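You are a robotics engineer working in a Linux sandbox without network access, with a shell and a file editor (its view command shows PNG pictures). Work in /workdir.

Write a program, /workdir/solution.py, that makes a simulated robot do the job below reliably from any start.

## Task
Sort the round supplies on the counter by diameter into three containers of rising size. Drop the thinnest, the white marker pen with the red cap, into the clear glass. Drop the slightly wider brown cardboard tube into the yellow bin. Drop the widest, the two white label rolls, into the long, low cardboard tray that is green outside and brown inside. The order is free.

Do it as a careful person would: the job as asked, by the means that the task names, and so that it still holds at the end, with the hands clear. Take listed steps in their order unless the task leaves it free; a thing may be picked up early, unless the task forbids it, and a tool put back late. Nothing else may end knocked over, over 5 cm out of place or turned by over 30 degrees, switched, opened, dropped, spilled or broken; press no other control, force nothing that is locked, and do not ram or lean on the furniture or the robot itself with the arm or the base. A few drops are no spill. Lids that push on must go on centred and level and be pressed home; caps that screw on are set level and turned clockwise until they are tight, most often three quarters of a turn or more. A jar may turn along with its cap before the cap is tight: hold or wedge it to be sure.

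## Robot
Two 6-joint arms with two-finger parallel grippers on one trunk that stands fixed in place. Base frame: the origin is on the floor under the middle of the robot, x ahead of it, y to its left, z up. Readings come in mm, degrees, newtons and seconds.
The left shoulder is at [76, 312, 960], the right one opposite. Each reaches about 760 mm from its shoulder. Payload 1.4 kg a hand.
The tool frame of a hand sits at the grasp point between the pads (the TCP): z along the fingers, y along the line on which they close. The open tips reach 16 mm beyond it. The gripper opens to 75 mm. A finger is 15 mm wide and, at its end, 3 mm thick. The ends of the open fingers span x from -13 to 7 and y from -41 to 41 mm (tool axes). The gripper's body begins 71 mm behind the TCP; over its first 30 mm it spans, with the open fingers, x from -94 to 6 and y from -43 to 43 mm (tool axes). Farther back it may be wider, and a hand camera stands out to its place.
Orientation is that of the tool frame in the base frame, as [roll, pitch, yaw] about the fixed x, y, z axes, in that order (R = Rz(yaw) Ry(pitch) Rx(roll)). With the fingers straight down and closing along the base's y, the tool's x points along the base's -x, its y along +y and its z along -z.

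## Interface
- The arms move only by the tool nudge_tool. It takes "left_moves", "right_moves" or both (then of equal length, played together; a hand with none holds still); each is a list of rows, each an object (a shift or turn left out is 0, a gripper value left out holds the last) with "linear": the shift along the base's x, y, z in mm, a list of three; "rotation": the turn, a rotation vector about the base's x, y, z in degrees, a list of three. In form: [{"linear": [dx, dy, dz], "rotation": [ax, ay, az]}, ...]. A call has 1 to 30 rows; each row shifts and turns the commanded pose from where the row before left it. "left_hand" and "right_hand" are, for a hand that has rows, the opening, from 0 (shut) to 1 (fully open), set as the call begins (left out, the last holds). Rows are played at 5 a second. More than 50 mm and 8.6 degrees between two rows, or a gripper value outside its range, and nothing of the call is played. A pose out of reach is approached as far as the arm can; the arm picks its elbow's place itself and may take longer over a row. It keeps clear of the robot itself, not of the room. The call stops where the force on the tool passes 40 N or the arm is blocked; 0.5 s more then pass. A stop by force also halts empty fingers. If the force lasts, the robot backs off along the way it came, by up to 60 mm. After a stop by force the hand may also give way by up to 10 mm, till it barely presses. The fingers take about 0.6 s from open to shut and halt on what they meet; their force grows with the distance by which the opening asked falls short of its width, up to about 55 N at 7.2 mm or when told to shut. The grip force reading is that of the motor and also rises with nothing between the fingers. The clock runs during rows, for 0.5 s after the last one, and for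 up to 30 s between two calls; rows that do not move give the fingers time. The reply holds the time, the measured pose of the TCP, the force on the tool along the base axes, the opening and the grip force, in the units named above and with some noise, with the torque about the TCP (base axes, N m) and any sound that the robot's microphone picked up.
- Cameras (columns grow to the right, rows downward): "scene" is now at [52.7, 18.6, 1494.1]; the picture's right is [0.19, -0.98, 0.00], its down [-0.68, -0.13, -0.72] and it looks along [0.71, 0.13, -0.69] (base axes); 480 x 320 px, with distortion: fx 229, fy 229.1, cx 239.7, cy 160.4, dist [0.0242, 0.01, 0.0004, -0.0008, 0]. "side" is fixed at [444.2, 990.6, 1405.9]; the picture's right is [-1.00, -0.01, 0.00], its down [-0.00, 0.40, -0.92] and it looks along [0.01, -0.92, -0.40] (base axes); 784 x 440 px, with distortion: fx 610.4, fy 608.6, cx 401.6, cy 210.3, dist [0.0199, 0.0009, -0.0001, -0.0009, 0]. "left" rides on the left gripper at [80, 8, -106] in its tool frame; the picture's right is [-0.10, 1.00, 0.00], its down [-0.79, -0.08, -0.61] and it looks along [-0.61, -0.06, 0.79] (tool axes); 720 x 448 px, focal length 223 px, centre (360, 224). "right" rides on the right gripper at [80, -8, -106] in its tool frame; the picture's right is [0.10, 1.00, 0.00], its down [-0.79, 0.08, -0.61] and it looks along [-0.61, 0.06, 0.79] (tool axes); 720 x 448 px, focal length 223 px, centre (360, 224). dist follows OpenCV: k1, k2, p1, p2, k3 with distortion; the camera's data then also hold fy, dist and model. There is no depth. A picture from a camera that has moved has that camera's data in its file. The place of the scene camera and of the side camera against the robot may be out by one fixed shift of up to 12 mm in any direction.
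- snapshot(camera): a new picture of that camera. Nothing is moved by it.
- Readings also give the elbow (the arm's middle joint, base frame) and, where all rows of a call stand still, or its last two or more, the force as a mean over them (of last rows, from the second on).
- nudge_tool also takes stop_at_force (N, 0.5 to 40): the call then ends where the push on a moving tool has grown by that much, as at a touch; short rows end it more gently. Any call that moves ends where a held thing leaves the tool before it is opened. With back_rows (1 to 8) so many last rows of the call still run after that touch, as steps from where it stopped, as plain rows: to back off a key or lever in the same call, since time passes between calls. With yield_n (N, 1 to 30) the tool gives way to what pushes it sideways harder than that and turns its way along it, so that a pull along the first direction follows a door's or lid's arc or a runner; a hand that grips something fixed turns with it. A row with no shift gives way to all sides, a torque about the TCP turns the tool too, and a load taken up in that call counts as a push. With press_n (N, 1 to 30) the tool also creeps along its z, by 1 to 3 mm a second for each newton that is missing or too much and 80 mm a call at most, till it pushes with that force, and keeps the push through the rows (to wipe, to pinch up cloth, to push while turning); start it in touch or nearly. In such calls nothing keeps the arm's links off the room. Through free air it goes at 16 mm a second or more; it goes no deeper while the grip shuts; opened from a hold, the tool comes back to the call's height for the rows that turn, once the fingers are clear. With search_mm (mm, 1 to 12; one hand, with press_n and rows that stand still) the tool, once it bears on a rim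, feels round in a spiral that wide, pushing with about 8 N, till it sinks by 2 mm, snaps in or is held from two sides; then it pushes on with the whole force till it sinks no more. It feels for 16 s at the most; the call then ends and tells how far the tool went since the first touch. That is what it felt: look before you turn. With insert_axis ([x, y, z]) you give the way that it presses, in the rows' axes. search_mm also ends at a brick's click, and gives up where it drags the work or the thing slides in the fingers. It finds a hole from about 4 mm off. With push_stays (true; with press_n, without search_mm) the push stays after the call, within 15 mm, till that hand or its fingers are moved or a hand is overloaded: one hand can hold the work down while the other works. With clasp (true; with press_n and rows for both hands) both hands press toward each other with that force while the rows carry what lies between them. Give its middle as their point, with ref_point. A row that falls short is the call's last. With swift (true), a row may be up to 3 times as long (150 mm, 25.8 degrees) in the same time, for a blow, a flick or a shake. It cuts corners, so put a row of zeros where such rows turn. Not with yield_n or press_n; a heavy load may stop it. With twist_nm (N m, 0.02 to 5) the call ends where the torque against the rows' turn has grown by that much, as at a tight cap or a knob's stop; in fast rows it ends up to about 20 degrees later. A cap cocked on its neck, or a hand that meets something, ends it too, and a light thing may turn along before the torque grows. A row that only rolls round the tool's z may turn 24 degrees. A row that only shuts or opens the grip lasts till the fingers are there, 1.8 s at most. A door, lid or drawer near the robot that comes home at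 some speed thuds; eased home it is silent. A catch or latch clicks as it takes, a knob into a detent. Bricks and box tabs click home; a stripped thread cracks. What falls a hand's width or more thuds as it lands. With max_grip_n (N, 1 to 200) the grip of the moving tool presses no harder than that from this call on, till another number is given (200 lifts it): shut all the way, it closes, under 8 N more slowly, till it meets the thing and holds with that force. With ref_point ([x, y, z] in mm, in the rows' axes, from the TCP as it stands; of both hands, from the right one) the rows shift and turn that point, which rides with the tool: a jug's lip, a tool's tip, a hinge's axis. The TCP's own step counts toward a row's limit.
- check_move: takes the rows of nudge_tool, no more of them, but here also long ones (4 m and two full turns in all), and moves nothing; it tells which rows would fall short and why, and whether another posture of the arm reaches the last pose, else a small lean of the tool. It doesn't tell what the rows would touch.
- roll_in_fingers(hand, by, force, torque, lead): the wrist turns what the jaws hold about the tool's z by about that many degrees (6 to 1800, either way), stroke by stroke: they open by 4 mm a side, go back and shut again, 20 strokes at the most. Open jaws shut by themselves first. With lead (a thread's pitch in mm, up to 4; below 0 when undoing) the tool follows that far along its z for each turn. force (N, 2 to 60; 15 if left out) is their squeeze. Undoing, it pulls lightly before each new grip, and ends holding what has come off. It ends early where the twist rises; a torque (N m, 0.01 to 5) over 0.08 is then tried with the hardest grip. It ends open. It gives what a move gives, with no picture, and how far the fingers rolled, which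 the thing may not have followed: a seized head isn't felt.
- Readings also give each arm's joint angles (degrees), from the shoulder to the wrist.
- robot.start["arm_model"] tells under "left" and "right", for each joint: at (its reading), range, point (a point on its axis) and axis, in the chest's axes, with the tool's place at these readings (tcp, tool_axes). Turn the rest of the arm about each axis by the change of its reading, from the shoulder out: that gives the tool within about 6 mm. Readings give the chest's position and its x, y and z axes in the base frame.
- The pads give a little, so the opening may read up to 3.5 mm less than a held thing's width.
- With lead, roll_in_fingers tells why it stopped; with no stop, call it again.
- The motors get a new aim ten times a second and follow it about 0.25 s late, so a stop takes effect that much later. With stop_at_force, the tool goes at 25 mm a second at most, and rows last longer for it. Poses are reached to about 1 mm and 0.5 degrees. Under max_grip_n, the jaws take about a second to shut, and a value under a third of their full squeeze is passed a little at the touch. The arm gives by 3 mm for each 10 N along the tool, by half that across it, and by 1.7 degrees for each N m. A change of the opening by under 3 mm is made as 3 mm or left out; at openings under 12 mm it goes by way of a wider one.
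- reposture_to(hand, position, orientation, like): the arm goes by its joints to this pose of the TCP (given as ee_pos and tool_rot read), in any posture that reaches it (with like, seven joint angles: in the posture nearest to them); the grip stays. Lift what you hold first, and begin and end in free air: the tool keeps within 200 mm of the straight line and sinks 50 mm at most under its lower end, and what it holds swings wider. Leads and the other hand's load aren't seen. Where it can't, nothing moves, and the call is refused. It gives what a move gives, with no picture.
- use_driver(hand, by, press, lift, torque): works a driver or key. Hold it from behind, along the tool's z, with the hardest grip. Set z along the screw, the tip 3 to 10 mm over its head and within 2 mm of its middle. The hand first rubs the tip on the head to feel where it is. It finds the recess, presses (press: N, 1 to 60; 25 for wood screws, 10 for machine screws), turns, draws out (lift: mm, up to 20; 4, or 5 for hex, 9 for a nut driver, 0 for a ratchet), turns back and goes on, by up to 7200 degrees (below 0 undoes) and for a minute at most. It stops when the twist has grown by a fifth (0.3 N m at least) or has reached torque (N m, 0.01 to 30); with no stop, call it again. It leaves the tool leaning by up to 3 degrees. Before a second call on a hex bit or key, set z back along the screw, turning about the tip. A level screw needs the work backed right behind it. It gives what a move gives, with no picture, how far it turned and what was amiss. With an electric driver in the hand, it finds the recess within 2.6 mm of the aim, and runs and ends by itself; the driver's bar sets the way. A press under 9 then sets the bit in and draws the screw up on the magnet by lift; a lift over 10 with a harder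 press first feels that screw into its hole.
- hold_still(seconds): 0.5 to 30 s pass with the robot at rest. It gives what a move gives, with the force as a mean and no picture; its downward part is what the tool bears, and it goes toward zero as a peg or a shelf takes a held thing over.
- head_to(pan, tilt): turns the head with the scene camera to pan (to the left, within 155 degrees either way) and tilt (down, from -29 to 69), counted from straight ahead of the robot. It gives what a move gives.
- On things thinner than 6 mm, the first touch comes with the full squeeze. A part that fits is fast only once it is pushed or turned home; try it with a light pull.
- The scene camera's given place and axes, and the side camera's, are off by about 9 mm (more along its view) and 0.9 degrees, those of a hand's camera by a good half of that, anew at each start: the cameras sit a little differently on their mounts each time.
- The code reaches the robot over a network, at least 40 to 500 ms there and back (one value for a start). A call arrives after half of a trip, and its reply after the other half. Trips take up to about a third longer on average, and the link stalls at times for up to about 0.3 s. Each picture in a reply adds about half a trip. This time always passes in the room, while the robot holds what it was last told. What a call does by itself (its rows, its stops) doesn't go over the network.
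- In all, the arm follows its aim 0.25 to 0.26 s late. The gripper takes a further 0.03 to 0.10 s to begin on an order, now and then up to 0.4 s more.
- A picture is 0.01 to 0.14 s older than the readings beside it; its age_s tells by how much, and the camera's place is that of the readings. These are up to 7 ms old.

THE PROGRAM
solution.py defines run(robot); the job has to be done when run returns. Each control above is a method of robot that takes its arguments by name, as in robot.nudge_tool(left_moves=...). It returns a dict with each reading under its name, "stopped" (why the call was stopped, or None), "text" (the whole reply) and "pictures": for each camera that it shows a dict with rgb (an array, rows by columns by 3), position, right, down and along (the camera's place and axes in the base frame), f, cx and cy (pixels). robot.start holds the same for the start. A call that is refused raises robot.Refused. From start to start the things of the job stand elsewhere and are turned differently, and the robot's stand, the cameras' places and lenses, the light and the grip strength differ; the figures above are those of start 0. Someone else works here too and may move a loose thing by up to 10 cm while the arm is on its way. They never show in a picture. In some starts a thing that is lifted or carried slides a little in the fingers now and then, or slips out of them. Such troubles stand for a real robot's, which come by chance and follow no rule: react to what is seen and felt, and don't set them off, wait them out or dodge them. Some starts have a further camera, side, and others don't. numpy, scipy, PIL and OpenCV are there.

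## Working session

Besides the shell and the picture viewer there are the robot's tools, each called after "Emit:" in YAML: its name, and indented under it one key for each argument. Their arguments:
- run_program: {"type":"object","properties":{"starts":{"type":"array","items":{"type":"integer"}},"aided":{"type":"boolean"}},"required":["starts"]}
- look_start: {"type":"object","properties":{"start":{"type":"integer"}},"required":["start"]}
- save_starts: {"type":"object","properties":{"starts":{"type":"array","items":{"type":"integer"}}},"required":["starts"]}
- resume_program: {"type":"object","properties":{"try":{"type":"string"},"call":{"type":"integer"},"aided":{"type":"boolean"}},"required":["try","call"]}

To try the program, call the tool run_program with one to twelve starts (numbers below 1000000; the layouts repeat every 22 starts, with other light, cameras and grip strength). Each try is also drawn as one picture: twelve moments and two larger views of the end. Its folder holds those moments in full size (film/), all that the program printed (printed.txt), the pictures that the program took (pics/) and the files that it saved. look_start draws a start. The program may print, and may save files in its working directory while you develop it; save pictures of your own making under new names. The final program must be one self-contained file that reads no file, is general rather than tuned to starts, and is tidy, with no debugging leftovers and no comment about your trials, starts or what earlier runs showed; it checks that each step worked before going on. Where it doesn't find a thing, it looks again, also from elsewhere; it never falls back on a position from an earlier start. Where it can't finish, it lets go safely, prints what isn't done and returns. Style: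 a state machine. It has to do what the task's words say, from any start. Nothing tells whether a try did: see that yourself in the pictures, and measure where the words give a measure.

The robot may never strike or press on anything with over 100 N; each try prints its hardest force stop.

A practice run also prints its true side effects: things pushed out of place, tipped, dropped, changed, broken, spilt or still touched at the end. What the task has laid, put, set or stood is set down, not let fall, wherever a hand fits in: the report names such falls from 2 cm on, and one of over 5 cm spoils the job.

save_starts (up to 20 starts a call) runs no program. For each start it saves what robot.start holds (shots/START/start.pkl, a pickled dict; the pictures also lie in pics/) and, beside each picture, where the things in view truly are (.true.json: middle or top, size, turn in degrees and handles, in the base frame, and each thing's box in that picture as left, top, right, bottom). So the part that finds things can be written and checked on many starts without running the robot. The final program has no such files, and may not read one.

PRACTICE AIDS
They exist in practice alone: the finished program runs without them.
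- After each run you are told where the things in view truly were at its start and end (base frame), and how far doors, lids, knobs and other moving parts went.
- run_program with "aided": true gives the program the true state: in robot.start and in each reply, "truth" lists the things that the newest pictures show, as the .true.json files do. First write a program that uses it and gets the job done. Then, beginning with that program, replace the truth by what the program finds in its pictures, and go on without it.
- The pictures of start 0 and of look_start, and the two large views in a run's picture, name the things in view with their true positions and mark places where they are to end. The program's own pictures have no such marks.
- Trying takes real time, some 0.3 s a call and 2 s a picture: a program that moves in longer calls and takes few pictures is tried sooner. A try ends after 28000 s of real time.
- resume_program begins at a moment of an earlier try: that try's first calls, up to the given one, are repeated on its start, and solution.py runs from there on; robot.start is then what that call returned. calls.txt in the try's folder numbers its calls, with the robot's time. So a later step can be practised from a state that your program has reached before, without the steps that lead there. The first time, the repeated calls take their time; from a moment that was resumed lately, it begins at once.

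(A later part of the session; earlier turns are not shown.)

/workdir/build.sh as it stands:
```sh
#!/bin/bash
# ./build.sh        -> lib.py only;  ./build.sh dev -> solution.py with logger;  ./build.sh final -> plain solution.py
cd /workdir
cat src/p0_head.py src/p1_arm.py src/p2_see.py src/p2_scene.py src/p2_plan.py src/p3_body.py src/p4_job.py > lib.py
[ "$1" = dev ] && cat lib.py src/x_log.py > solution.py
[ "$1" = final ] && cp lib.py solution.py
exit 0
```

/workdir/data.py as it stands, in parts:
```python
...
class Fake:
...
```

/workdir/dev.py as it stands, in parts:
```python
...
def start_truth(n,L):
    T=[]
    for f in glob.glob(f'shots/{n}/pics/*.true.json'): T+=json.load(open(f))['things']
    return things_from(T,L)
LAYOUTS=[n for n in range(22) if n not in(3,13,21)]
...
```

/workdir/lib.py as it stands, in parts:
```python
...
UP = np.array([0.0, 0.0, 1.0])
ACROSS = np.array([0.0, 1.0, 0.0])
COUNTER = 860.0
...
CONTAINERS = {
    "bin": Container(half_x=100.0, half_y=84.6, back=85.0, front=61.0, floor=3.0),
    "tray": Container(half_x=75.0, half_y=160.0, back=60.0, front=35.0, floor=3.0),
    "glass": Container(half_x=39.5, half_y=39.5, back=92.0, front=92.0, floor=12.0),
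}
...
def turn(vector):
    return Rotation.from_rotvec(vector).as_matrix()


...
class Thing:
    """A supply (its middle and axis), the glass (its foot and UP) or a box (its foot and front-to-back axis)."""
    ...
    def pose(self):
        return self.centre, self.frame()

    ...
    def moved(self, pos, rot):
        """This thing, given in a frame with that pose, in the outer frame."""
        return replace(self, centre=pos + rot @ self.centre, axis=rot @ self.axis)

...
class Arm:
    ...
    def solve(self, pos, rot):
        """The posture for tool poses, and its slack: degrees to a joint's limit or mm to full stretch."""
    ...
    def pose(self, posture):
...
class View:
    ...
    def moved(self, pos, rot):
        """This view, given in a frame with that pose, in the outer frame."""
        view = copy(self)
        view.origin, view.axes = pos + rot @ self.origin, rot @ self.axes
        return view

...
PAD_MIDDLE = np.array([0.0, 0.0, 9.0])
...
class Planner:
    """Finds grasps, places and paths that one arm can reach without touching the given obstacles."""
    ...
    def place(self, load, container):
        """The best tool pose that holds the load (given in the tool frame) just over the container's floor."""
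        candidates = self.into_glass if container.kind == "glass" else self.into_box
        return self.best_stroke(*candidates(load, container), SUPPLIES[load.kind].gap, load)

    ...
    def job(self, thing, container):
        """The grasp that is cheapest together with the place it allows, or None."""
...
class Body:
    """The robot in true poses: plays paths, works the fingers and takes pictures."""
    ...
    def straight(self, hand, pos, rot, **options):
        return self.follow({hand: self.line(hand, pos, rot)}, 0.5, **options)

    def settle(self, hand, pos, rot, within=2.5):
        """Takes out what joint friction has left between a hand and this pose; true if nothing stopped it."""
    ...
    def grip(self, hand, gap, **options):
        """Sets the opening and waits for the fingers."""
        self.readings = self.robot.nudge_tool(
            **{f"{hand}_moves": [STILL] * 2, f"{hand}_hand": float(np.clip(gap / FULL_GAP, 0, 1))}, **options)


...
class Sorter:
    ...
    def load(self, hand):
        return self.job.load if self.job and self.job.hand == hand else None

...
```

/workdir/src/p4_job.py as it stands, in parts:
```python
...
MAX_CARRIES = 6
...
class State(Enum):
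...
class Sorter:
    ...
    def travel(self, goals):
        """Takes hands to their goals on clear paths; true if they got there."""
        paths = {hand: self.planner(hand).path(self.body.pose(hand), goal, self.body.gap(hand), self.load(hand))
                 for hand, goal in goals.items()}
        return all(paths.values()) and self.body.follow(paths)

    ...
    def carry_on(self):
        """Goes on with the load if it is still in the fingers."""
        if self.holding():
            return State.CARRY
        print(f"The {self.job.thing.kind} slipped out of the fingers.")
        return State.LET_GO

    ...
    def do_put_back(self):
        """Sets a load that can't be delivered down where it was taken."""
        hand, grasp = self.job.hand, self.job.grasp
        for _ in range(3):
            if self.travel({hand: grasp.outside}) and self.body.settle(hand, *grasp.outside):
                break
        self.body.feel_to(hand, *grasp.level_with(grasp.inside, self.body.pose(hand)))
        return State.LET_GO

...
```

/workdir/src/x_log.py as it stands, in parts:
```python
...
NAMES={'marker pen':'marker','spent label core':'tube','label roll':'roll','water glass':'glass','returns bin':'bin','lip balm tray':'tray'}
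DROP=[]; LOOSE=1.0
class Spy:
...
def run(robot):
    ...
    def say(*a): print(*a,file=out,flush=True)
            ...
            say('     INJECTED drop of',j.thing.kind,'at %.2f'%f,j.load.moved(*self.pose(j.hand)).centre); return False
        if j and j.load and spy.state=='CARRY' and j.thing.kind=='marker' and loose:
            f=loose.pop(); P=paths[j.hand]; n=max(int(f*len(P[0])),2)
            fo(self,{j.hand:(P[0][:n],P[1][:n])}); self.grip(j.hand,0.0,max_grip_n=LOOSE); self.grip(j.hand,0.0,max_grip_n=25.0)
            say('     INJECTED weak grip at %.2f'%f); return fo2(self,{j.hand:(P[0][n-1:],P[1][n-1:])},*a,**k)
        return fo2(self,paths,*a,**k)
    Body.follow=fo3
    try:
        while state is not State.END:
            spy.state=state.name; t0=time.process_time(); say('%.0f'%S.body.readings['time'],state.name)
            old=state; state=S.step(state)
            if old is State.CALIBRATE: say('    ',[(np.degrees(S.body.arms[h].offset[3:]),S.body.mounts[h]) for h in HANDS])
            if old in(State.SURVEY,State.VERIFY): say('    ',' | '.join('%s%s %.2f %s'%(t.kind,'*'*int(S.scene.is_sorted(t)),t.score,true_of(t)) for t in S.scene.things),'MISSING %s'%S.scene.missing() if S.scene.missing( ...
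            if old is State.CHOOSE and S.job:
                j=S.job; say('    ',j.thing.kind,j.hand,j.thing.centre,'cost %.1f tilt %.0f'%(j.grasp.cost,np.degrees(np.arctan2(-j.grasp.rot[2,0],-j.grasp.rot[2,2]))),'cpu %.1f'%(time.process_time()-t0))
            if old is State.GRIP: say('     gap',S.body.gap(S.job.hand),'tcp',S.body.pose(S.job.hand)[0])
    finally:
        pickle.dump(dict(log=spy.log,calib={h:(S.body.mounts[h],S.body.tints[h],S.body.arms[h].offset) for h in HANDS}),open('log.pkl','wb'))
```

```bash
cd /workdir && cat > t_swing.py <<'E'
from data import *
from multiprocessing import Pool
A=list(range(-90,121,15))
def one(s):
    S=pickle.load(open(f'shots/{s}/start.pkl','rb')); B=Body(Fake(S)); T=start_truth(s,L)
    g=[t for t in T if t.kind=='glass'][0]; P=Planner(B.arms['left'],[t for t in T if t.kind in CONTAINERS]); row=[]
    for a in np.radians(A):
        ax=np.array([np.sin(a),0,np.cos(a)]); pl=P.place(Thing('marker',PAD_MIDDLE+ax*42,ax),g)
        row.append('%4.1f'%pl.cost if pl else '   -')
    return '%2d '%s+' '.join(row)
print('   '+' '.join('%4d'%a for a in A))
with Pool(2) as p:
    for r in p.map(one,LAYOUTS): print(r)
E
OMP_NUM_THREADS=1 python3 t_swing.py
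```

```text
    -90  -75  -60  -45  -30  -15    0   15   30   45   60   75   90  105  120
 0  8.6  4.0  2.8  2.8    -    -    -    -  3.5  1.6  0.5  0.5  0.5  1.5    -
 1  8.6  3.6  2.5  2.8  3.1  4.9    -  4.9  3.5  1.6  0.5  0.5  0.5  1.5    -
 2  6.8  2.2  1.0  1.9  2.2  2.6  8.3  3.1  1.0  0.5  0.5  0.5  0.5  1.6    -
 4  8.0  4.6  2.5  2.7  3.1  4.9    -  5.0  3.5  2.2  0.5  0.5  0.5  1.5    -
 5  6.5  2.2  1.1  2.7  4.0  4.4  9.6  3.1  1.0  0.5  0.5  0.5  0.5  1.6    -
 6  6.9  2.2  1.8  1.8  2.7  4.0  8.3  3.8  1.6  0.5  0.5  0.5  0.5  1.6    -
 7  7.0  2.3  2.5  2.6  3.3  4.0  7.2  7.1  1.6  0.6  0.5  0.5  0.5  1.6    -
 8    -  4.1  3.5  8.3  3.8  5.1    -    -  5.2  1.6  0.5  0.5  0.5  1.5    -
 9  6.5  2.1  1.2  1.9  2.9  4.6  7.7  3.1  2.1  0.5  0.5  0.5  0.5  1.6    -
10  6.5  2.1  0.8  1.6  2.9  4.6  9.6  3.1  1.0  0.5  0.5  0.5  0.5  1.6    -
11  7.0  2.6  1.8  1.7  3.4  3.5  5.2    -  2.6  1.0  0.5  0.5  0.5  1.6    -
12  6.8  2.2  1.7  2.4  2.6  4.1  6.0  4.5  1.6  0.5  0.5  0.5  0.5  1.6    -
14  6.9  2.1  1.3  2.7  3.0  3.9  7.1  3.5  1.6  0.5  0.5  0.5  0.5  1.6    -
15  6.5  2.3  1.3  1.9  2.8  3.8    -  3.1  2.1  0.5  0.5  0.5  0.5  1.6    -
16  6.5  3.0  1.5  2.6  3.5  4.2 10.0    -  2.6  1.0  0.5  0.5  0.5  1.6    -
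17  7.8  2.9  2.2  2.3  2.8  9.9  5.0    -  3.1  1.5  0.5  0.5  0.5  1.5    -
18  6.9  2.1  0.8  1.4  2.8  6.7  8.1  3.1  1.6  0.5  0.5  0.5  0.5  1.6    -
19  7.8  2.9  3.2  1.8  4.2  3.5 10.5  7.1  3.5  1.5  0.5  0.5  0.5  1.5    -
20  8.5  4.5  3.4  3.7  3.6  4.9    -  5.2  3.5  1.6  0.5  0.5  0.5  1.5    -
```

```bash
cd /workdir && python3 - <<'E'
def sub(f,a,b):
    s=open(f).read(); assert s.count(a)==1,(f,a,s.count(a)); open(f,'w').write(s.replace(a,b))
sub('src/p4_job.py','''        """Sets a load that can't be delivered down where it was taken."""
        hand, grasp = self.job.hand, self.job.grasp
        for _ in range(3):
            if self.travel({hand: grasp.outside}) and self.body.settle(hand, *grasp.outside):
                break
''','''        """Sets a load that can't be delivered down where it was taken; it may hang lower by now."""
        hand, grasp = self.job.hand, self.job.grasp
        pos, rot = grasp.outside
        pos = pos + UP * max(COUNTER + 25 - self.job.load.moved(pos, rot).underside, 0)
        for _ in range(3):
            if self.travel({hand: (pos, rot)}) and self.body.settle(hand, pos, rot):
                break
''')
sub('src/x_log.py','LOOSE=1.0','LOOSE=0; SWING=[42]; REFUSE=[]')
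sub('src/x_log.py','''            if old is State.CALIBRATE:''','''            if state is State.LIFT and S.job.thing.kind=='marker' and swings:
                j=S.job; B=S.body; p,R=B.pose(j.hand); le=j.load.axis*np.sign(j.load.axis@j.load.centre); a=np.radians(swings.pop())*np.sign(le[0])
                B.grip(j.hand,0.0,max_grip_n=4.0); piv=p+R@j.pinch+UP*2
                Rs=np.array([R@turn(ACROSS*x) for x in np.linspace(0,a,8)]); Ps=piv-Rs@j.pinch
                ok=np.cumprod(B.arms[j.hand].solve(Ps,Rs)[1]>3)>0; ok&=np.cumprod(B.arms[j.hand].solve(Ps+UP*90,Rs)[1]>3)>0; ok[:2]=True
                fo(B,{j.hand:(Ps[ok],Rs[ok])},0.4); B.grip(j.hand,0.0,max_grip_n=25.0); B.straight(j.hand,Ps[ok][-1]+UP*90,Rs[ok][-1])
                say('     INJECTED swing %.0f'%(np.degrees(a)*(ok.sum()-1)/7),'from',np.degrees(np.arctan2(le[0],le[2]))); state=S.carry_on()
                if REFUSE: j.carries=MAX_CARRIES
            if old is State.CALIBRATE:''')
sub('src/x_log.py','''    try:
        while state''','''    swings=list(SWING)
    try:
        while state''')
E
./build.sh dev
```

```text
(no output)
```

Emit:
run_program:
  starts: [5,7,10,4]
  aided: true

```text
start 5: the program ran to its end; ended at 220 s after 117 calls; force stops 0; side effects: none; picture: runs/028_start5/film.png
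truly, at the start (base frame, mm): marker pen middle [510.0, 356.0, 869.0], turned -126.0 degrees; water glass middle [548.0, 224.0, 906.0], turned 175.0 degrees; spent label core middle [433.0, 19.0, 887.0], turned 168.0 degrees; returns bin middle [590.0, 40.0, 902.0], turned -90.0 degrees; label roll middle [409.0, -212.0, 887.0], turned -102.0 degrees; lip balm tray top [560.0, -230.0, 862.0], turned -90.0 degrees; label roll middle [416.0, -85.0, 887.0], turned 168.0 degrees; lip balm tray middle [560.0, -230.0, 890.0], turned -90.0 degrees; top supply chest drawer middle [694.0, -320.0, 744.0], slid to 0.0 (shut 0.0, open 615.0); price checker switch middle [656.0, 388.0, 899.0], turned to 12.0 degrees (shut -12.0, open 12.0); cash box middle [740.0, -430.0, 897.0], turned -90.0 degrees; cash box lid middle [737.0, -430.0, 950.0], turned to -0.0 degrees (shut 0.0, open 105.0); mint swirl lid middle [700.0, 515.0, 883.0], turned -90.0 degrees; mint lip balm tester middle [700.0, 515.0, 866.0], turned -90.0 degrees; lemon swirl lid middle [700.0, 590.0, 883.0], turned -90.0 degrees; lemon lip balm tester middle [700.0, 590.0, 866.0], turned -90.0 degrees
truly, at the end (base frame, mm): marker pen middle [560.0, 224.0, 932.0], turned 178.0 degrees; water glass middle [548.0, 224.0, 906.0], turned 175.0 degrees; spent label core middle [571.0, 37.0, 890.0], turned -168.0 degrees; returns bin middle [590.0, 40.0, 902.0], turned -90.0 degrees; label roll middle [562.0, -161.0, 890.0], turned -108.0 degrees; lip balm tray top [560.0, -230.0, 862.0], turned -90.0 degrees; label roll middle [562.0, -301.0, 890.0], turned 144.0 degrees; cash box key middle [672.0, -430.0, 946.0], turned to 0.0 degrees (shut 0.0, open 90.0); price checker switch middle [656.0, 388.0, 899.0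], turned to 12.0 degrees (shut -12.0, open 12.0); lip balm tray middle [560.0, -230.0, 890.0], turned -90.0 degrees; void key middle [656.0, 310.0, 898.0], slid to -0.0 (shut 0.0, open 3.0); clear key middle [656.0, 250.0, 898.0], slid to -0.0 (shut 0.0, open 3.0); cash box lid middle [737.0, -430.0, 950.0], turned to -0.0 degrees (shut 0.0, open 105.0); mint swirl lid middle [700.0, 515.0, 883.0], turned -90.0 degrees; mint lip balm tester middle [700.0, 515.0, 866.0], turned -90.0 degrees; lemon swirl lid middle [700.0, 590.0, 883.0], turned -90.0 degrees
truly, parts that move: top supply chest drawer slides from 0 (shut) to 615 (open) mm: 0 at the start, 0 to 0 on the way, 0 at the end; price checker switch turns from -12 (shut) to 12 (open) degrees: 12 at the start, 12 to 12 on the way, 12 at the end; cash box lid turns from 0 (shut) to 105 (open) degrees: -0 at the start, -0 to -0 on the way, -0 at the end; clear key slides from 0 (shut) to 3 (open) mm: -0 at the start, -0 to -0 on the way, -0 at the end; void key slides from 0 (shut) to 3 (open) mm: -0 at the start, -0 to -0 on the way, -0 at the end; print key slides from 0 (shut) to 3 (open) mm: -0 at the start, -0 to -0 on the way, -0 at the end; cash box key turns from 0 (shut) to 90 (open) degrees: 0 at the start, 0 to 0 on the way, 0 at the end; label printer lid turns from 0 (shut) to 110 (open) degrees: -0 at the start, -0 to -0 on the way, -0 at the end
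Done: all supplies are in their containers.

start 7: the program ran to its end; ended at 243 s after 122 calls; force stops 0; side effects: none; picture: runs/028_start7/film.png
truly, at the start (base frame, mm): marker pen middle [405.0, 196.0, 869.0], turned 129.0 degrees; water glass middle [592.0, 205.0, 906.0], turned -172.0 degrees; spent label core middle [491.0, 105.0, 887.0], turned 147.0 degrees; returns bin middle [590.0, -60.0, 902.0], turned -90.0 degrees; label roll middle [418.0, -257.0, 887.0], turned -107.0 degrees; lip balm tray top [560.0, -330.0, 862.0], turned -90.0 degrees; label roll middle [420.0, -73.0, 887.0], turned 114.0 degrees; lip balm tray middle [560.0, -330.0, 890.0], turned -90.0 degrees; price checker switch middle [656.0, 288.0, 899.0], turned to 12.0 degrees (shut -12.0, open 12.0); void key middle [656.0, 210.0, 898.0], slid to -0.0 (shut 0.0, open 3.0); clear key middle [656.0, 150.0, 898.0], slid to -0.0 (shut 0.0, open 3.0); mint swirl lid middle [700.0, 415.0, 883.0], turned -90.0 degrees; lemon swirl lid middle [700.0, 490.0, 883.0], turned -90.0 degrees; lemon lip balm tester middle [700.0, 490.0, 866.0], turned -90.0 degrees; left counter cupboard door middle [429.0, 299.0, 491.0], turned to 0.0 degrees (shut 0.0, open 108.0); mint lip balm middle [700.0, 605.0, 877.0], turned -85.0 degrees
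truly, at the end (base frame, mm): marker pen middle [589.0, 207.0, 940.0], turned 7.0 degrees; water glass middle [592.0, 205.0, 906.0], turned -172.0 degrees; spent label core middle [546.0, -35.0, 890.0], turned 108.0 degrees; returns bin middle [571.0, -37.0, 902.0], turned -90.0 degrees; label roll middle [561.0, -262.0, 890.0], turned -119.0 degrees; lip balm tray top [560.0, -330.0, 862.0], turned -90.0 degrees; label roll middle [560.0, -402.0, 890.0], turned 84.0 degrees; lip balm tray middle [560.0, -330.0, 890.0], turned -90.0 degrees; cash box key middle [672.0, -530.0, 946.0], turned to 0.0 degrees (shut 0.0, open 90.0); price checker switch middle [656.0, 288.0, 899.0], turned to 12.0 degrees (shut -12.0, open 12.0); mint swirl lid middle [700.0, 415.0, 883.0], turned -90.0 degrees; lemon swirl lid middle [700.0, 490.0, 883.0], turned -90.0 degrees; mint lip balm tester middle [700.0, 415.0, 866.0], turned -90.0 degrees; lemon lip balm tester middle [700.0, 490.0, 866.0], turned -90.0 degrees; void key middle [656.0, 210.0, 898.0], slid to -0.0 (shut 0.0, open 3.0); cash box lid middle [737.0, -530.0, 950.0], turned to -0.0 degrees (shut 0.0, open 105.0)
truly, parts that move: price checker switch turns from -12 (shut) to 12 (open) degrees: 12 at the start, 12 to 12 on the way, 12 at the end; void key slides from 0 (shut) to 3 (open) mm: -0 at the start, -0 to -0 on the way, -0 at the end; clear key slides from 0 (shut) to 3 (open) mm: -0 at the start, -0 to -0 on the way, -0 at the end; left counter cupboard door turns from 0 (shut) to 108 (open) degrees: 0 at the start, 0 to 0 on the way, 0 at the end; cash box key turns from 0 (shut) to 90 (open) degrees: 0 at the start, 0 to 0 on the way, 0 at the end; print key slides from 0 (shut) to 3 (open) mm: -0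 at the start, -0 to -0 on the way, -0 at the end; label printer lid turns from 0 (shut) to 110 (open) degrees: -0 at the start, -0 to -0 on the way, -0 at the end; top supply chest drawer slides from 0 (shut) to 615 (open) mm: 0 at the start, 0 to 0 on the way, 0 at the end
Done: all supplies are in their containers.

start 10: the program ran to its end; ended at 222 s after 126 calls; force stops 0; side effects: none; picture: runs/028_start10/film.png
truly, at the start (base frame, mm): marker pen middle [547.0, 300.0, 869.0], turned 9.0 degrees; water glass middle [540.0, 184.0, 906.0], turned -36.0 degrees; spent label core middle [472.0, 61.0, 887.0], turned -117.0 degrees; returns bin middle [646.0, 2.0, 902.0], turned -1.0 degrees; label roll middle [454.0, -333.0, 887.0], turned -60.0 degrees; lip balm tray top [610.0, -280.0, 862.0], turned -90.0 degrees; label roll middle [456.0, -178.0, 887.0], turned -149.0 degrees; lip balm tray middle [610.0, -280.0, 890.0], turned -90.0 degrees; price checker switch middle [706.0, 338.0, 899.0], turned to 12.0 degrees (shut -12.0, open 12.0); lemon swirl lid middle [750.0, 540.0, 883.0], turned -90.0 degrees; mint swirl lid middle [750.0, 465.0, 883.0], turned -90.0 degrees; mint lip balm middle [750.0, 655.0, 877.0], turned -85.0 degrees; void key middle [706.0, 260.0, 898.0], slid to -0.0 (shut 0.0, open 3.0); left counter cupboard door middle [479.0, 349.0, 491.0], turned to 0.0 degrees (shut 0.0, open 108.0)
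truly, at the end (base frame, mm): marker pen middle [552.0, 181.0, 931.0], turned -7.0 degrees; water glass middle [540.0, 184.0, 906.0], turned -36.0 degrees; spent label core middle [639.0, -18.0, 890.0], turned -147.0 degrees; returns bin middle [649.0, 2.0, 902.0], turned -1.0 degrees; label roll middle [613.0, -350.0, 890.0], turned -50.0 degrees; lip balm tray top [610.0, -280.0, 862.0], turned -90.0 degrees; label roll middle [615.0, -211.0, 890.0], turned -165.0 degrees; lip balm tray middle [610.0, -280.0, 890.0], turned -90.0 degrees; cash box key middle [722.0, -480.0, 946.0], turned to 0.0 degrees (shut 0.0, open 90.0); price checker switch middle [706.0, 338.0, 899.0], turned to 12.0 degrees (shut -12.0, open 12.0); void key middle [706.0, 260.0, 898.0], slid to -0.0 (shut 0.0, open 3.0); mint swirl lid middle [750.0, 465.0, 883.0], turned -90.0 degrees; mint lip balm tester middle [750.0, 465.0, 866.0], turned -90.0 degrees; cash box lid middle [787.0, -480.0, 950.0], turned to -0.0 degrees (shut 0.0, open 105.0); lemon swirl lid middle [750.0, 540.0, 883.0], turned -90.0 degrees; clear key middle [706.0, 200.0, 898.0], slid to -0.0 (shut 0.0, open 3.0)
truly, parts that move: price checker switch turns from -12 (shut) to 12 (open) degrees: 12 at the start, 12 to 12 on the way, 12 at the end; void key slides from 0 (shut) to 3 (open) mm: -0 at the start, -0 to -0 on the way, -0 at the end; left counter cupboard door turns from 0 (shut) to 108 (open) degrees: 0 at the start, 0 to 0 on the way, 0 at the end; clear key slides from 0 (shut) to 3 (open) mm: -0 at the start, -0 to -0 on the way, -0 at the end; cash box key turns from 0 (shut) to 90 (open) degrees: 0 at the start, 0 to 0 on the way, 0 at the end; print key slides from 0 (shut) to 3 (open) mm: -0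 at the start, -0 to -0 on the way, -0 at the end; cash box lid turns from 0 (shut) to 105 (open) degrees: -0 at the start, -0 to -0 on the way, -0 at the end; label printer lid turns from 0 (shut) to 110 (open) degrees: -0 at the start, -0 to -0 on the way, -0 at the end
Done: all supplies are in their containers.

start 4: the program ran to its end; ended at 253 s after 139 calls; force stops 0; side effects: none; picture: runs/028_start4/film.png
truly, at the start (base frame, mm): marker pen middle [588.0, 249.0, 869.0], turned 172.0 degrees; water glass middle [630.0, 146.0, 906.0], turned 163.0 degrees; spent label core middle [466.0, 98.0, 887.0], turned 35.0 degrees; returns bin middle [640.0, -10.0, 902.0], turned -90.0 degrees; label roll middle [460.0, -205.0, 887.0], turned -48.0 degrees; lip balm tray top [610.0, -280.0, 862.0], turned -90.0 degrees; label roll middle [490.0, -48.0, 887.0], turned 11.0 degrees; lip balm tray middle [610.0, -280.0, 890.0], turned -90.0 degrees; price checker switch middle [706.0, 338.0, 899.0], turned to 12.0 degrees (shut -12.0, open 12.0); void key middle [706.0, 260.0, 898.0], slid to -0.0 (shut 0.0, open 3.0); clear key middle [706.0, 200.0, 898.0], slid to -0.0 (shut 0.0, open 3.0); cash box key middle [722.0, -480.0, 946.0], turned to 0.0 degrees (shut 0.0, open 90.0); top supply chest drawer middle [744.0, -370.0, 744.0], slid to 0.0 (shut 0.0, open 615.0); mint swirl lid middle [750.0, 465.0, 883.0], turned -90.0 degrees; mint lip balm tester middle [750.0, 465.0, 866.0], turned -90.0 degrees; left counter cupboard door middle [479.0, 349.0, 491.0], turned to 0.0 degrees (shut 0.0, open 108.0)
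truly, at the end (base frame, mm): marker pen middle [617.0, 131.0, 937.0], turned -133.0 degrees; water glass middle [630.0, 146.0, 906.0], turned 163.0 degrees; spent label core middle [618.0, -17.0, 890.0], turned 46.0 degrees; returns bin middle [640.0, -10.0, 902.0], turned -90.0 degrees; label roll middle [603.0, -218.0, 890.0], turned -61.0 degrees; lip balm tray top [610.0, -280.0, 862.0], turned -90.0 degrees; label roll middle [613.0, -345.0, 890.0], turned -5.0 degrees; lip balm tray middle [610.0, -280.0, 890.0], turned -90.0 degrees; cash box key middle [722.0, -480.0, 946.0], turned to 0.0 degrees (shut 0.0, open 90.0); price checker switch middle [706.0, 338.0, 899.0], turned to 12.0 degrees (shut -12.0, open 12.0); void key middle [706.0, 260.0, 898.0], slid to -0.0 (shut 0.0, open 3.0); mint swirl lid middle [750.0, 465.0, 883.0], turned -90.0 degrees; mint lip balm tester middle [750.0, 465.0, 866.0], turned -90.0 degrees; cash box lid middle [787.0, -480.0, 950.0], turned to -0.0 degrees (shut 0.0, open 105.0); lemon swirl lid middle [750.0, 540.0, 883.0], turned -90.0 degrees; clear key middle [706.0, 200.0, 898.0], slid to -0.0 (shut 0.0, open 3.0)
truly, parts that move: price checker switch turns from -12 (shut) to 12 (open) degrees: 12 at the start, 12 to 12 on the way, 12 at the end; void key slides from 0 (shut) to 3 (open) mm: -0 at the start, -0 to -0 on the way, -0 at the end; clear key slides from 0 (shut) to 3 (open) mm: -0 at the start, -0 to -0 on the way, -0 at the end; cash box key turns from 0 (shut) to 90 (open) degrees: 0 at the start, 0 to 0 on the way, 0 at the end; top supply chest drawer slides from 0 (shut) to 615 (open) mm: 0 at the start, 0 to 0 on the way, 0 at the end; left counter cupboard door turns from 0 (shut) to 108 (open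) degrees: 0 at the start, 0 to 0 on the way, 0 at the end; cash box lid turns from 0 (shut) to 105 (open) degrees: -0 at the start, -0 to -0 on the way, -0 at the end; print key slides from 0 (shut) to 3 (open) mm: -0 at the start, -0 to -0 on the way, -0 at the end
The marker slipped out of the fingers.
Done: all supplies are in their containers.
```

```bash
cd /workdir && python3 rep.py 028; for s in 5 7 10 4; do echo == $s; sed -n '/marker left/,$p' runs/028_start$s/out.txt | grep -E "marker left|load|gap|INJ|LET_GO|PUT_BACK|STOPPED"; done; grep -n -B3 -A14 "INJECTED" runs/028_start4/out.txt
```

```text
028_start10 215s ok SURVEY CHOOSE APPROACH AIM CHOOSE APPROACH AIM GRIP LIFT CARRY ALIGN LOWER RELEASE VERIFY ok SURVEY CHOOSE APPROACH AIM GRIP CARRY ALIGN LOWER RELEASE VERIFY SURVEY CHOOSE FINISH | Done: all supplies are in their containers.
     track tube 0.88 bin 0.48 glass 0.37 roll 0.69 tray 0.37 marker 0.79 | min  | missing ["['tube']", "['marker']"]
028_start4 248s ok ok ok SURVEY CHOOSE APPROACH AIM GRIP CARRY LET_GO ok SURVEY CHOOSE FINISH | The marker slipped out of the fingers. / Done: all supplies are in their containers.
     track tube 0.81 roll 0.67 bin 0.44 glass 0.49 tray 0.57 marker 0.67 | min glass 0.38 | missing []
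028_start5 213s ok ok ok SURVEY CHOOSE APPROACH AIM GRIP CARRY ALIGN LOWER RELEASE VERIFY SURVEY CHOOSE FINISH | Done: all supplies are in their containers.
     track tube 0.80 roll 0.70 bin 0.41 tray 0.36 marker 0.68 glass 0.57 | min  | missing ["['marker']"]
028_start7 235s SURVEY CHOOSE APPROACH AIM GRIP LIFT CARRY ALIGN CARRY ALIGN LOWER RELEASE VERIFY ok ok SURVEY CHOOSE APPROACH AIM GRIP CARRY ALIGN LOWER RELEASE VERIFY SURVEY CHOOSE FINISH | Done: all supplies are in their containers.
     bin moved [-20  23] by call 17 AIM track tube 0.88 marker 0.72 glass 0.47 bin 0.41 roll 0.66 tray 0.34 | min glass 0.37 | missing ["['marker']"]
== 5
     marker left [510.3 355.  867.1] cost 2.8 tilt 10 cpu 1.1
     INJECTED swing 6 from 99.95299077624382
     gap 15.9 tcp [535.7 384.6 945. ]
     load 0.73 d=2.4 [35.   0.5  4.5] ang 100 err [ 4.  -2.5  2.5] gap 15.9
     load 0.70 d=1.2 [35.7  0.8  4. ] ang 100 err [-2.4  1.4 -0.4] gap 15.9
     load 0.64 d=3.5 [34.   0.4  5.9] ang 99 err [ 2.5 -2.6 -2.3] gap 15.9
== 7
     marker left [404.4 196.9 868.3] cost 1.9 tilt 5 cpu 1.4
     INJECTED swing 6 from 94.98795364800753
     gap 16.0 tcp [421.9 168.8 948.5]
     load 0.68 d=1.1 [34.   0.   5.3] ang 95 err [-1.3  0.6  1.4] gap 16.0
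     load 0.62 d=0.6 [34.2  0.4  5.4] ang 95 err [ 0.9  1.2 -1.1] gap 16.0
     load 0.63 d=0.4 [34.3  0.2  5.3] ang 95 err [ 3.5  1.2 -3.5] gap 16.0
== 10
     marker left [549.8 302.3 865.4] cost 2.7 tilt 15 cpu 0.7
     INJECTED swing 6 from 104.84638063021345
     gap 19.4 tcp [555.3 306.8 933.3]
     load 0.78 d=5.8 [32.5  1.   3. ] ang -79 err [4.2 1.6 3.5] gap 19.4
     load 0.72 d=0.5 [32.5  0.9  3.4] ang -80 err [3.  0.8 1.4] gap 19.4
     load 0.67 d=1.4 [32.3  0.7  3.9] ang -80 err [ 3.9  3.2 -0.4] gap 19.4
== 4
     marker left [589.3 247.8 867.3] cost 5.9 tilt 20 cpu 0.6
     INJECTED swing -42 from -69.56972534535718
     gap 19.3 tcp [540.7 252.5 945.4]
     load 0.66 d=57.4 [-10.5  -2.9  34.9] ang 152 err [-3.6 -2.1 -0.1] gap 19.3
     move 155mm 122deg left [ 35.8  29.5 -85. ] 77.2 F [-0.6, 1.0, -0.3] STOPPED
184 LET_GO
     marker left [539.3 196.1 867.9] cost 6.0 tilt 20 cpu 0.7
     gap 17.1 tcp [504.1 197.9 877.1]
     load 0.56 d=3.1 [-30.5   0.3  21.4] ang 109 err [ 2.2 -0.3 -1.4] gap 17.1
     load 0.50 d=1.4 [-30.1  -0.2  21.4] ang 109 err [ 1.9 -2.5 -0.2] gap 17.1
     load 0.51 d=2.9 [-32.1  -0.1  22. ] ang 110 err [ 0.7 -4.   0.8] gap 17.1
119-161 GRIP
120-     move 71mm 0deg left [ 2.1 -0.4  1.3] 0.4 F [3.1, 0.3, 2.3] 
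121-     move 91mm 1deg left [ -7.6   0.4 -21. ] 2.9 F [-0.9, -0.8, -2.4] 
122:     INJECTED swing -42 from -69.56972534535718
123-     gap 19.3 tcp [540.7 252.5 945.4]
124-178 CARRY
125-     load 0.66 d=57.4 [-10.5  -2.9  34.9] ang 152 err [-3.6 -2.1 -0.1] gap 19.3
126-     move 155mm 122deg left [ 35.8  29.5 -85. ] 77.2 F [-0.6, 1.0, -0.3] STOPPED
127-184 LET_GO
128-186 SURVEY
129-     roll* 0.78 [ -9.6 -15.1   0.6] | tube* 0.75 [ 3.8 -4.7 -2.4] | roll* 0.72 [-1.8 -7.7 -0.8] | tray 0.70 [-5.5 -9. ] | bin 0.63 [-2.1 -6.6] | marker 0.62 [ 1.3 -0.9 -2.1] | glass 0.38 [ 6.3 -2.1]  cpu 2.9
130-193 CHOOSE
131-     marker left [539.3 196.1 867.9] cost 6.0 tilt 20 cpu 0.7
132-193 APPROACH
133-     move 138mm 3deg left [-3.4 -0.6  4.7] 0.4 F [-4.4, 0.1, -1.7] 
134-     move 6mm 0deg left [-1.7 -0.7  0.2] 0.1 F [-5.7, 0.7, -1.8] 
135-204 AIM
136-     track marker hid 0.00 ('0.70', 'moved 1.7', 'err', '[ 0.4 -0.5 -1.5]')
```

```bash
cd /workdir && sed -n 1,42p runs/028_start10/out.txt | cut -c1-200; python3 - <<'E'
import pickle,numpy as np
D=pickle.load(open('/workdir/runs/028_start10/log.pkl','rb'))['log']; last=None
for e in D:
    if e['call']!='snapshot': continue
    for t in e.get('truth') or []:
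        if t['name']=='returns bin' and t.get('centre')!=last: last=t['centre']; print(e['n'],e['state'],e.get('time'),last,t['yaw'])
E
```

```text
0 RAISE
2 CALIBRATE
     [(array([-2.5,  1.3,  0.5]), array([ 0.5, -0.2,  1.9])), (array([-5.4, -0.2, -3.4]), array([ 1.1, -0.2, -2.1]))]
8 SURVEY
     tube 0.84 [ 4.9  0.6 -1.1] | tray 0.77 [ 6.  -0.6] | roll 0.73 [ 4.7 -2.4 -3.1] | roll 0.70 [ 4.2 -0.5 -1. ] | bin 0.70 [ 5.2 -1.3] | glass 0.63 [-0.3  0.8] | marker 0.63 [ 2.4  2.  -2.5]  cpu 3.
14 CHOOSE
     tube right [476.9  61.6 885.9] cost 2.2 tilt 50 cpu 0.6
14 APPROACH
     move 300mm 51deg left [-1.5 -0.6  9.4] 1.5 F [0.3, -0.3, 1.6] 
     move 9mm 2deg left [ 0.4 -0.7 -5.3] 0.4 F [-4.0, -2.6, -1.4] 
     move 5mm 0deg left [ 0.7  0.6 -0.3] 0.2 F [-0.3, -0.4, 0.5] 
27 AIM
     track tube hid 0.00 ('0.88', 'moved 7.5', 'err', '[3.3 4.6 5. ]')
     track bin hid 0.16 ('0.67', 'moved 10.8', 'err', '[4.9 5. ]')
     track glass hid 0.22 ('0.37', 'moved 6.8', 'err', '[3.  1.9]')
27 GRIP
     move 6mm 0deg left [ 0.6 -0.  -1.9] 0.3 F [-2.8, -3.0, -1.4] 
     move 68mm 0deg left [0.1 1.8 6.5] 0.6 F [-0.9, -0.1, 1.9] 
     move 7mm 1deg left [-0.7  0.6 -0.7] 0.4 F [0.3, -0.2, 0.9] 
     gap 24.2 tcp [474.3  65.8 900.6]
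37 LIFT
     move 73mm 0deg left [ -0.6  -1.  -16. ] 1.8 F [2.5, 2.9, -1.2] 
40 CARRY
     load 0.83 d=5.5 [ 7.  -0.   5.3] ang -135 err [3.1 2.2 6.6] gap 24.2
     move 166mm 30deg left [-1.1  3.1 18.5] 2.0 F [-4.4, -2.4, -1.8] 
43 ALIGN
     load 0.74 d=0.5 [6.7 0.  5.4] ang -135 err [ 6.5 -0.3  5. ] gap 24.2
     track bin hid 0.19 ('0.66', 'moved 12.0', 'err', '[10.4  7. ]')
     move 19mm 2deg left [ 1.1 -5.  -0.3] 0.4 F [-5.3, -3.3, -1.3] 
     move 5mm 0deg left [ 1.5  0.5 -1.4] 0.3 F [-6.6, -4.1, -2.7] 
46 LOWER
     load 0.76 d=0.6 [6.9 0.1 5. ] ang -135 err [7.  4.8 7.1] gap 24.2
     track bin hid 0.12 ('0.68', 'moved 6.0', 'err', '[9.9 8.4]')
     move 112mm 0deg left [-2.8  4.9  7.6] 0.6 F [-8.3, -3.4, 0.2] 
     move 9mm 1deg left [2.2 2.9 7.2] 1.1 F [-11.4, -5.6, 1.1] 
54 RELEASE
     move 110mm 1deg left [  3.6  -5.1 -28.5] 2.6 F [4.4, 2.8, 1.2] 
58 VERIFY
     tray 0.77 [ 6.  -0.6] | roll 0.73 [ 4.7 -2.4 -3.1] | roll 0.70 [ 4.2 -0.5 -1. ] | bin 0.70 [7.4 7. ] | glass 0.63 [-0.3  0.8] | marker 0.63 [ 2.4  2.  -2.5] MISSING ['tube'] cpu 0.2
58 SURVEY
     tray 0.77 [ 5.9 -2.5] | roll 0.75 [ 5.1 -2.7 -3.5] | roll 0.70 [ 3.1 -0.7  0. ] | bin 0.68 [ 5.4 -2.4] | tube* 0.67 [10.2 -0.7 -2.4] | marker 0.62 [ 5.   2.2 -5.9] | glass 0.61 [-1.9  0. ]  cpu 2
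65 CHOOSE
3 CALIBRATE None [646.0, 2.0, 902.0] -1.0
34 VERIFY None [649.0, 2.0, 902.0] -1.0
```

```bash
cd /workdir && python3 - <<'E'
s=open('src/x_log.py').read()
s=s.replace('SWING=[42]; REFUSE=[]','SWING=[40]; REFUSE=[1]').replace("a=np.radians(swings.pop())*np.sign(le[0])","a=-np.radians(swings.pop())")
s=s.replace("if REFUSE: j.carries=MAX_CARRIES","if REFUSE and le[0]<0: j.carries=MAX_CARRIES")
open('src/x_log.py','w').write(s)
E
./build.sh dev
```

```text
(no output)
```

Emit:
run_program:
  starts: [12,20,7,15]
  aided: true

```text
start 12: the program ran to its end; ended at 263 s after 148 calls; force stops 0; side effects: none; picture: runs/029_start12/film.png
truly, at the start (base frame, mm): marker pen middle [609.0, 200.0, 869.0], turned -2.0 degrees; water glass middle [539.0, 116.0, 906.0], turned -110.0 degrees; spent label core middle [439.0, 31.0, 887.0], turned -20.0 degrees; returns bin middle [640.0, -60.0, 902.0], turned -90.0 degrees; label roll middle [469.0, -328.0, 887.0], turned -174.0 degrees; lip balm tray top [610.0, -330.0, 862.0], turned -90.0 degrees; label roll middle [481.0, -72.0, 887.0], turned -158.0 degrees; price checker switch middle [706.0, 288.0, 899.0], turned to 12.0 degrees (shut -12.0, open 12.0); lip balm tray middle [610.0, -330.0, 890.0], turned -90.0 degrees; void key middle [706.0, 210.0, 898.0], slid to -0.0 (shut 0.0, open 3.0); clear key middle [706.0, 150.0, 898.0], slid to -0.0 (shut 0.0, open 3.0); lemon swirl lid middle [750.0, 490.0, 883.0], turned -90.0 degrees; left counter cupboard door middle [479.0, 299.0, 491.0], turned to 0.0 degrees (shut 0.0, open 108.0)
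truly, at the end (base frame, mm): marker pen middle [544.0, 97.0, 936.0], turned 97.0 degrees; water glass middle [539.0, 116.0, 906.0], turned -110.0 degrees; spent label core middle [621.0, -60.0, 890.0], turned -36.0 degrees; returns bin middle [640.0, -60.0, 902.0], turned -90.0 degrees; label roll middle [610.0, -401.0, 890.0], turned -174.0 degrees; lip balm tray top [610.0, -330.0, 862.0], turned -90.0 degrees; label roll middle [614.0, -263.0, 890.0], turned 171.0 degrees; lip balm tray middle [610.0, -330.0, 890.0], turned -90.0 degrees; cash box key middle [722.0, -530.0, 946.0], turned to 0.0 degrees (shut 0.0, open 90.0); price checker switch middle [706.0, 288.0, 899.0], turned to 12.0 degrees (shut -12.0, open 12.0); mint swirl lid middle [750.0, 415.0, 883.0], turned -90.0 degrees; lemon swirl lid middle [750.0, 490.0, 883.0], turned -90.0 degrees; void key middle [706.0, 210.0, 898.0], slid to -0.0 (shut 0.0, open 3.0); lemon lip balm tester middle [750.0, 490.0, 866.0], turned -90.0 degrees
truly, parts that move: price checker switch turns from -12 (shut) to 12 (open) degrees: 12 at the start, 12 to 12 on the way, 12 at the end; void key slides from 0 (shut) to 3 (open) mm: -0 at the start, -0 to -0 on the way, -0 at the end; clear key slides from 0 (shut) to 3 (open) mm: -0 at the start, -0 to -0 on the way, -0 at the end; left counter cupboard door turns from 0 (shut) to 108 (open) degrees: 0 at the start, 0 to 0 on the way, 0 at the end; print key slides from 0 (shut) to 3 (open) mm: -0 at the start, -0 to -0 on the way, -0 at the end; cash box key turns from 0 (shut) to 90 (open) degrees: 0 at the start, 0 to 0 on the way, 0 at the end; right counter cupboard door turns from 0 (shut) to 108 (open) degrees: 0 at the start, 0 to 0 on the way, 0 at the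 end; label printer lid turns from 0 (shut) to 110 (open) degrees: -0 at the start, -0 to -0 on the way, -0 at the end
Done: all supplies are in their containers.

start 20: the program ran to its end; ended at 300 s after 165 calls; force stops 0; side effects: none; picture: runs/029_start20/film.png
truly, at the start (base frame, mm): marker pen middle [620.0, 344.0, 869.0], turned 150.0 degrees; water glass middle [652.0, 214.0, 906.0], turned -114.0 degrees; spent label core middle [484.0, 160.0, 887.0], turned 13.0 degrees; returns bin middle [690.0, 40.0, 902.0], turned -90.0 degrees; label roll middle [532.0, -208.0, 887.0], turned -80.0 degrees; lip balm tray top [660.0, -230.0, 862.0], turned -90.0 degrees; label roll middle [508.0, -33.0, 887.0], turned -178.0 degrees; lip balm tray middle [660.0, -230.0, 890.0], turned -90.0 degrees; void key middle [756.0, 310.0, 898.0], slid to -0.0 (shut 0.0, open 3.0); clear key middle [756.0, 250.0, 898.0], slid to -0.0 (shut 0.0, open 3.0); price checker switch middle [756.0, 388.0, 899.0], turned to 12.0 degrees (shut -12.0, open 12.0); cash box key middle [772.0, -430.0, 946.0], turned to 0.0 degrees (shut 0.0, open 90.0); top supply chest drawer middle [794.0, -320.0, 744.0], slid to 0.0 (shut 0.0, open 615.0); left counter cupboard door middle [529.0, 399.0, 491.0], turned to 0.0 degrees (shut 0.0, open 108.0)
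truly, at the end (base frame, mm): marker pen middle [652.0, 211.0, 940.0], turned -42.0 degrees; water glass middle [652.0, 214.0, 906.0], turned -114.0 degrees; spent label core middle [671.0, 33.0, 890.0], turned 17.0 degrees; returns bin middle [690.0, 40.0, 902.0], turned -90.0 degrees; label roll middle [664.0, -300.0, 890.0], turned -86.0 degrees; lip balm tray top [660.0, -230.0, 862.0], turned -90.0 degrees; label roll middle [662.0, -158.0, 890.0], turned 158.0 degrees; lip balm tray middle [660.0, -230.0, 890.0], turned -90.0 degrees; cash box key middle [772.0, -430.0, 946.0], turned to 0.0 degrees (shut 0.0, open 90.0); price checker switch middle [756.0, 388.0, 899.0], turned to 12.0 degrees (shut -12.0, open 12.0); void key middle [756.0, 310.0, 898.0], slid to -0.0 (shut 0.0, open 3.0)
truly, parts that move: void key slides from 0 (shut) to 3 (open) mm: -0 at the start, -0 to -0 on the way, -0 at the end; clear key slides from 0 (shut) to 3 (open) mm: -0 at the start, -0 to -0 on the way, -0 at the end; price checker switch turns from -12 (shut) to 12 (open) degrees: 12 at the start, 12 to 12 on the way, 12 at the end; cash box key turns from 0 (shut) to 90 (open) degrees: 0 at the start, 0 to 0 on the way, 0 at the end; top supply chest drawer slides from 0 (shut) to 615 (open) mm: 0 at the start, 0 to 0 on the way, 0 at the end; left counter cupboard door turns from 0 (shut) to 108 (open) degrees: 0 at the start, 0 to 0 on the way, 0 at the end; print key slides from 0 (shut) to 3 (open) mm: -0 at the start, -0 to -0 on the way, -0 at the end; cash box lid turns from 0 (shut) to 105 (open) degrees: -0 at the start, -0 to -0 on the way, -0 at the end
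Done: all supplies are in their containers.

start 7: the program ran to its end; ended at 295 s after 143 calls; force stops 1, the hardest at 44 N; side effects: none; picture: runs/029_start7/film.png
truly, at the start (base frame, mm): marker pen middle [405.0, 196.0, 869.0], turned 129.0 degrees; water glass middle [592.0, 205.0, 906.0], turned -172.0 degrees; spent label core middle [491.0, 105.0, 887.0], turned 147.0 degrees; returns bin middle [590.0, -60.0, 902.0], turned -90.0 degrees; label roll middle [418.0, -257.0, 887.0], turned -107.0 degrees; lip balm tray top [560.0, -330.0, 862.0], turned -90.0 degrees; label roll middle [420.0, -73.0, 887.0], turned 114.0 degrees; lip balm tray middle [560.0, -330.0, 890.0], turned -90.0 degrees; price checker switch middle [656.0, 288.0, 899.0], turned to 12.0 degrees (shut -12.0, open 12.0); void key middle [656.0, 210.0, 898.0], slid to -0.0 (shut 0.0, open 3.0); clear key middle [656.0, 150.0, 898.0], slid to -0.0 (shut 0.0, open 3.0); mint swirl lid middle [700.0, 415.0, 883.0], turned -90.0 degrees; lemon swirl lid middle [700.0, 490.0, 883.0], turned -90.0 degrees; lemon lip balm tester middle [700.0, 490.0, 866.0], turned -90.0 degrees; left counter cupboard door middle [429.0, 299.0, 491.0], turned to 0.0 degrees (shut 0.0, open 108.0); mint lip balm middle [700.0, 605.0, 877.0], turned -85.0 degrees
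truly, at the end (base frame, mm): marker pen middle [591.0, 207.0, 940.0], turned -14.0 degrees; water glass middle [592.0, 205.0, 906.0], turned -172.0 degrees; spent label core middle [569.0, -63.0, 890.0], turned 119.0 degrees; returns bin middle [590.0, -60.0, 902.0], turned -90.0 degrees; label roll middle [560.0, -400.0, 890.0], turned -118.0 degrees; lip balm tray top [560.0, -330.0, 862.0], turned -90.0 degrees; label roll middle [562.0, -259.0, 890.0], turned 77.0 degrees; lip balm tray middle [560.0, -330.0, 890.0], turned -90.0 degrees; cash box key middle [672.0, -530.0, 946.0], turned to 0.0 degrees (shut 0.0, open 90.0); price checker switch middle [656.0, 288.0, 899.0], turned to 12.0 degrees (shut -12.0, open 12.0); mint swirl lid middle [700.0, 415.0, 883.0], turned -90.0 degrees; lemon swirl lid middle [700.0, 490.0, 883.0], turned -90.0 degrees; mint lip balm tester middle [700.0, 415.0, 866.0], turned -90.0 degrees; lemon lip balm tester middle [700.0, 490.0, 866.0], turned -90.0 degrees; void key middle [656.0, 210.0, 898.0], slid to -0.0 (shut 0.0, open 3.0); cash box lid middle [737.0, -530.0, 950.0], turned to -0.0 degrees (shut 0.0, open 105.0)
truly, parts that move: price checker switch turns from -12 (shut) to 12 (open) degrees: 12 at the start, 12 to 12 on the way, 12 at the end; void key slides from 0 (shut) to 3 (open) mm: -0 at the start, -0 to -0 on the way, -0 at the end; clear key slides from 0 (shut) to 3 (open) mm: -0 at the start, -0 to -0 on the way, -0 at the end; left counter cupboard door turns from 0 (shut) to 108 (open) degrees: 0 at the start, 0 to 0 on the way, 0 at the end; cash box key turns from 0 (shut) to 90 (open) degrees: 0 at the start, 0 to 0 on the way, 0 at the end; print key slides from 0 (shut) to 3 (open) mm: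 -0 at the start, -0 to -0 on the way, -0 at the end; label printer lid turns from 0 (shut) to 110 (open) degrees: -0 at the start, -0 to -0 on the way, -0 at the end; top supply chest drawer slides from 0 (shut) to 615 (open) mm: 0 at the start, 0 to 0 on the way, 0 at the end
Done: all supplies are in their containers.

start 15: the program ran to its end; ended at 256 s after 128 calls; force stops 0; side effects: none; picture: runs/029_start15/film.png
truly, at the start (base frame, mm): marker pen middle [428.0, 412.0, 869.0], turned 81.0 degrees; water glass middle [580.0, 239.0, 906.0], turned -159.0 degrees; spent label core middle [450.0, 50.0, 887.0], turned -27.0 degrees; returns bin middle [590.0, 40.0, 902.0], turned -90.0 degrees; label roll middle [424.0, -186.0, 887.0], turned 52.0 degrees; lip balm tray top [560.0, -230.0, 862.0], turned -90.0 degrees; label roll middle [415.0, -45.0, 887.0], turned 117.0 degrees; lip balm tray middle [560.0, -230.0, 890.0], turned -90.0 degrees; cash box key middle [672.0, -430.0, 946.0], turned to 0.0 degrees (shut 0.0, open 90.0); top supply chest drawer middle [694.0, -320.0, 744.0], slid to 0.0 (shut 0.0, open 615.0); cash box middle [740.0, -430.0, 897.0], turned -90.0 degrees; cash box lid middle [737.0, -430.0, 950.0], turned to -0.0 degrees (shut 0.0, open 105.0); stock card middle [770.0, -230.0, 860.0], turned -90.0 degrees; price checker switch middle [656.0, 388.0, 899.0], turned to 12.0 degrees (shut -12.0, open 12.0); lemon swirl lid middle [700.0, 590.0, 883.0], turned -90.0 degrees; mint swirl lid middle [700.0, 515.0, 883.0], turned -90.0 degrees
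truly, at the end (base frame, mm): marker pen middle [576.0, 241.0, 940.0], turned -50.0 degrees; water glass middle [580.0, 239.0, 906.0], turned -159.0 degrees; spent label core middle [566.0, 38.0, 890.0], turned -50.0 degrees; returns bin middle [590.0, 40.0, 902.0], turned -90.0 degrees; label roll middle [560.0, -301.0, 890.0], turned 42.0 degrees; lip balm tray top [560.0, -230.0, 862.0], turned -90.0 degrees; label roll middle [562.0, -160.0, 890.0], turned 89.0 degrees; cash box key middle [672.0, -430.0, 946.0], turned to 0.0 degrees (shut 0.0, open 90.0); price checker switch middle [656.0, 388.0, 899.0], turned to 12.0 degrees (shut -12.0, open 12.0); lip balm tray middle [560.0, -230.0, 890.0], turned -90.0 degrees; void key middle [656.0, 310.0, 898.0], slid to -0.0 (shut 0.0, open 3.0); clear key middle [656.0, 250.0, 898.0], slid to -0.0 (shut 0.0, open 3.0); cash box lid middle [737.0, -430.0, 950.0], turned to -0.0 degrees (shut 0.0, open 105.0); mint swirl lid middle [700.0, 515.0, 883.0], turned -90.0 degrees; mint lip balm tester middle [700.0, 515.0, 866.0], turned -90.0 degrees; cash box middle [740.0, -430.0, 897.0], turned -90.0 degrees
truly, parts that move: cash box key turns from 0 (shut) to 90 (open) degrees: 0 at the start, 0 to 0 on the way, 0 at the end; top supply chest drawer slides from 0 (shut) to 615 (open) mm: 0 at the start, 0 to 0 on the way, 0 at the end; cash box lid turns from 0 (shut) to 105 (open) degrees: -0 at the start, -0 to -0 on the way, -0 at the end; price checker switch turns from -12 (shut) to 12 (open) degrees: 12 at the start, 12 to 12 on the way, 12 at the end; clear key slides from 0 (shut) to 3 (open) mm: -0 at the start, -0 to -0 on the way, -0 at the end; void key slides from 0 (shut) to 3 (open) mm: -0 at the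 start, -0 to -0 on the way, -0 at the end; print key slides from 0 (shut) to 3 (open) mm: -0 at the start, -0 to -0 on the way, -0 at the end; label printer lid turns from 0 (shut) to 110 (open) degrees: -0 at the start, -0 to -0 on the way, -0 at the end
Done: all supplies are in their containers.
```

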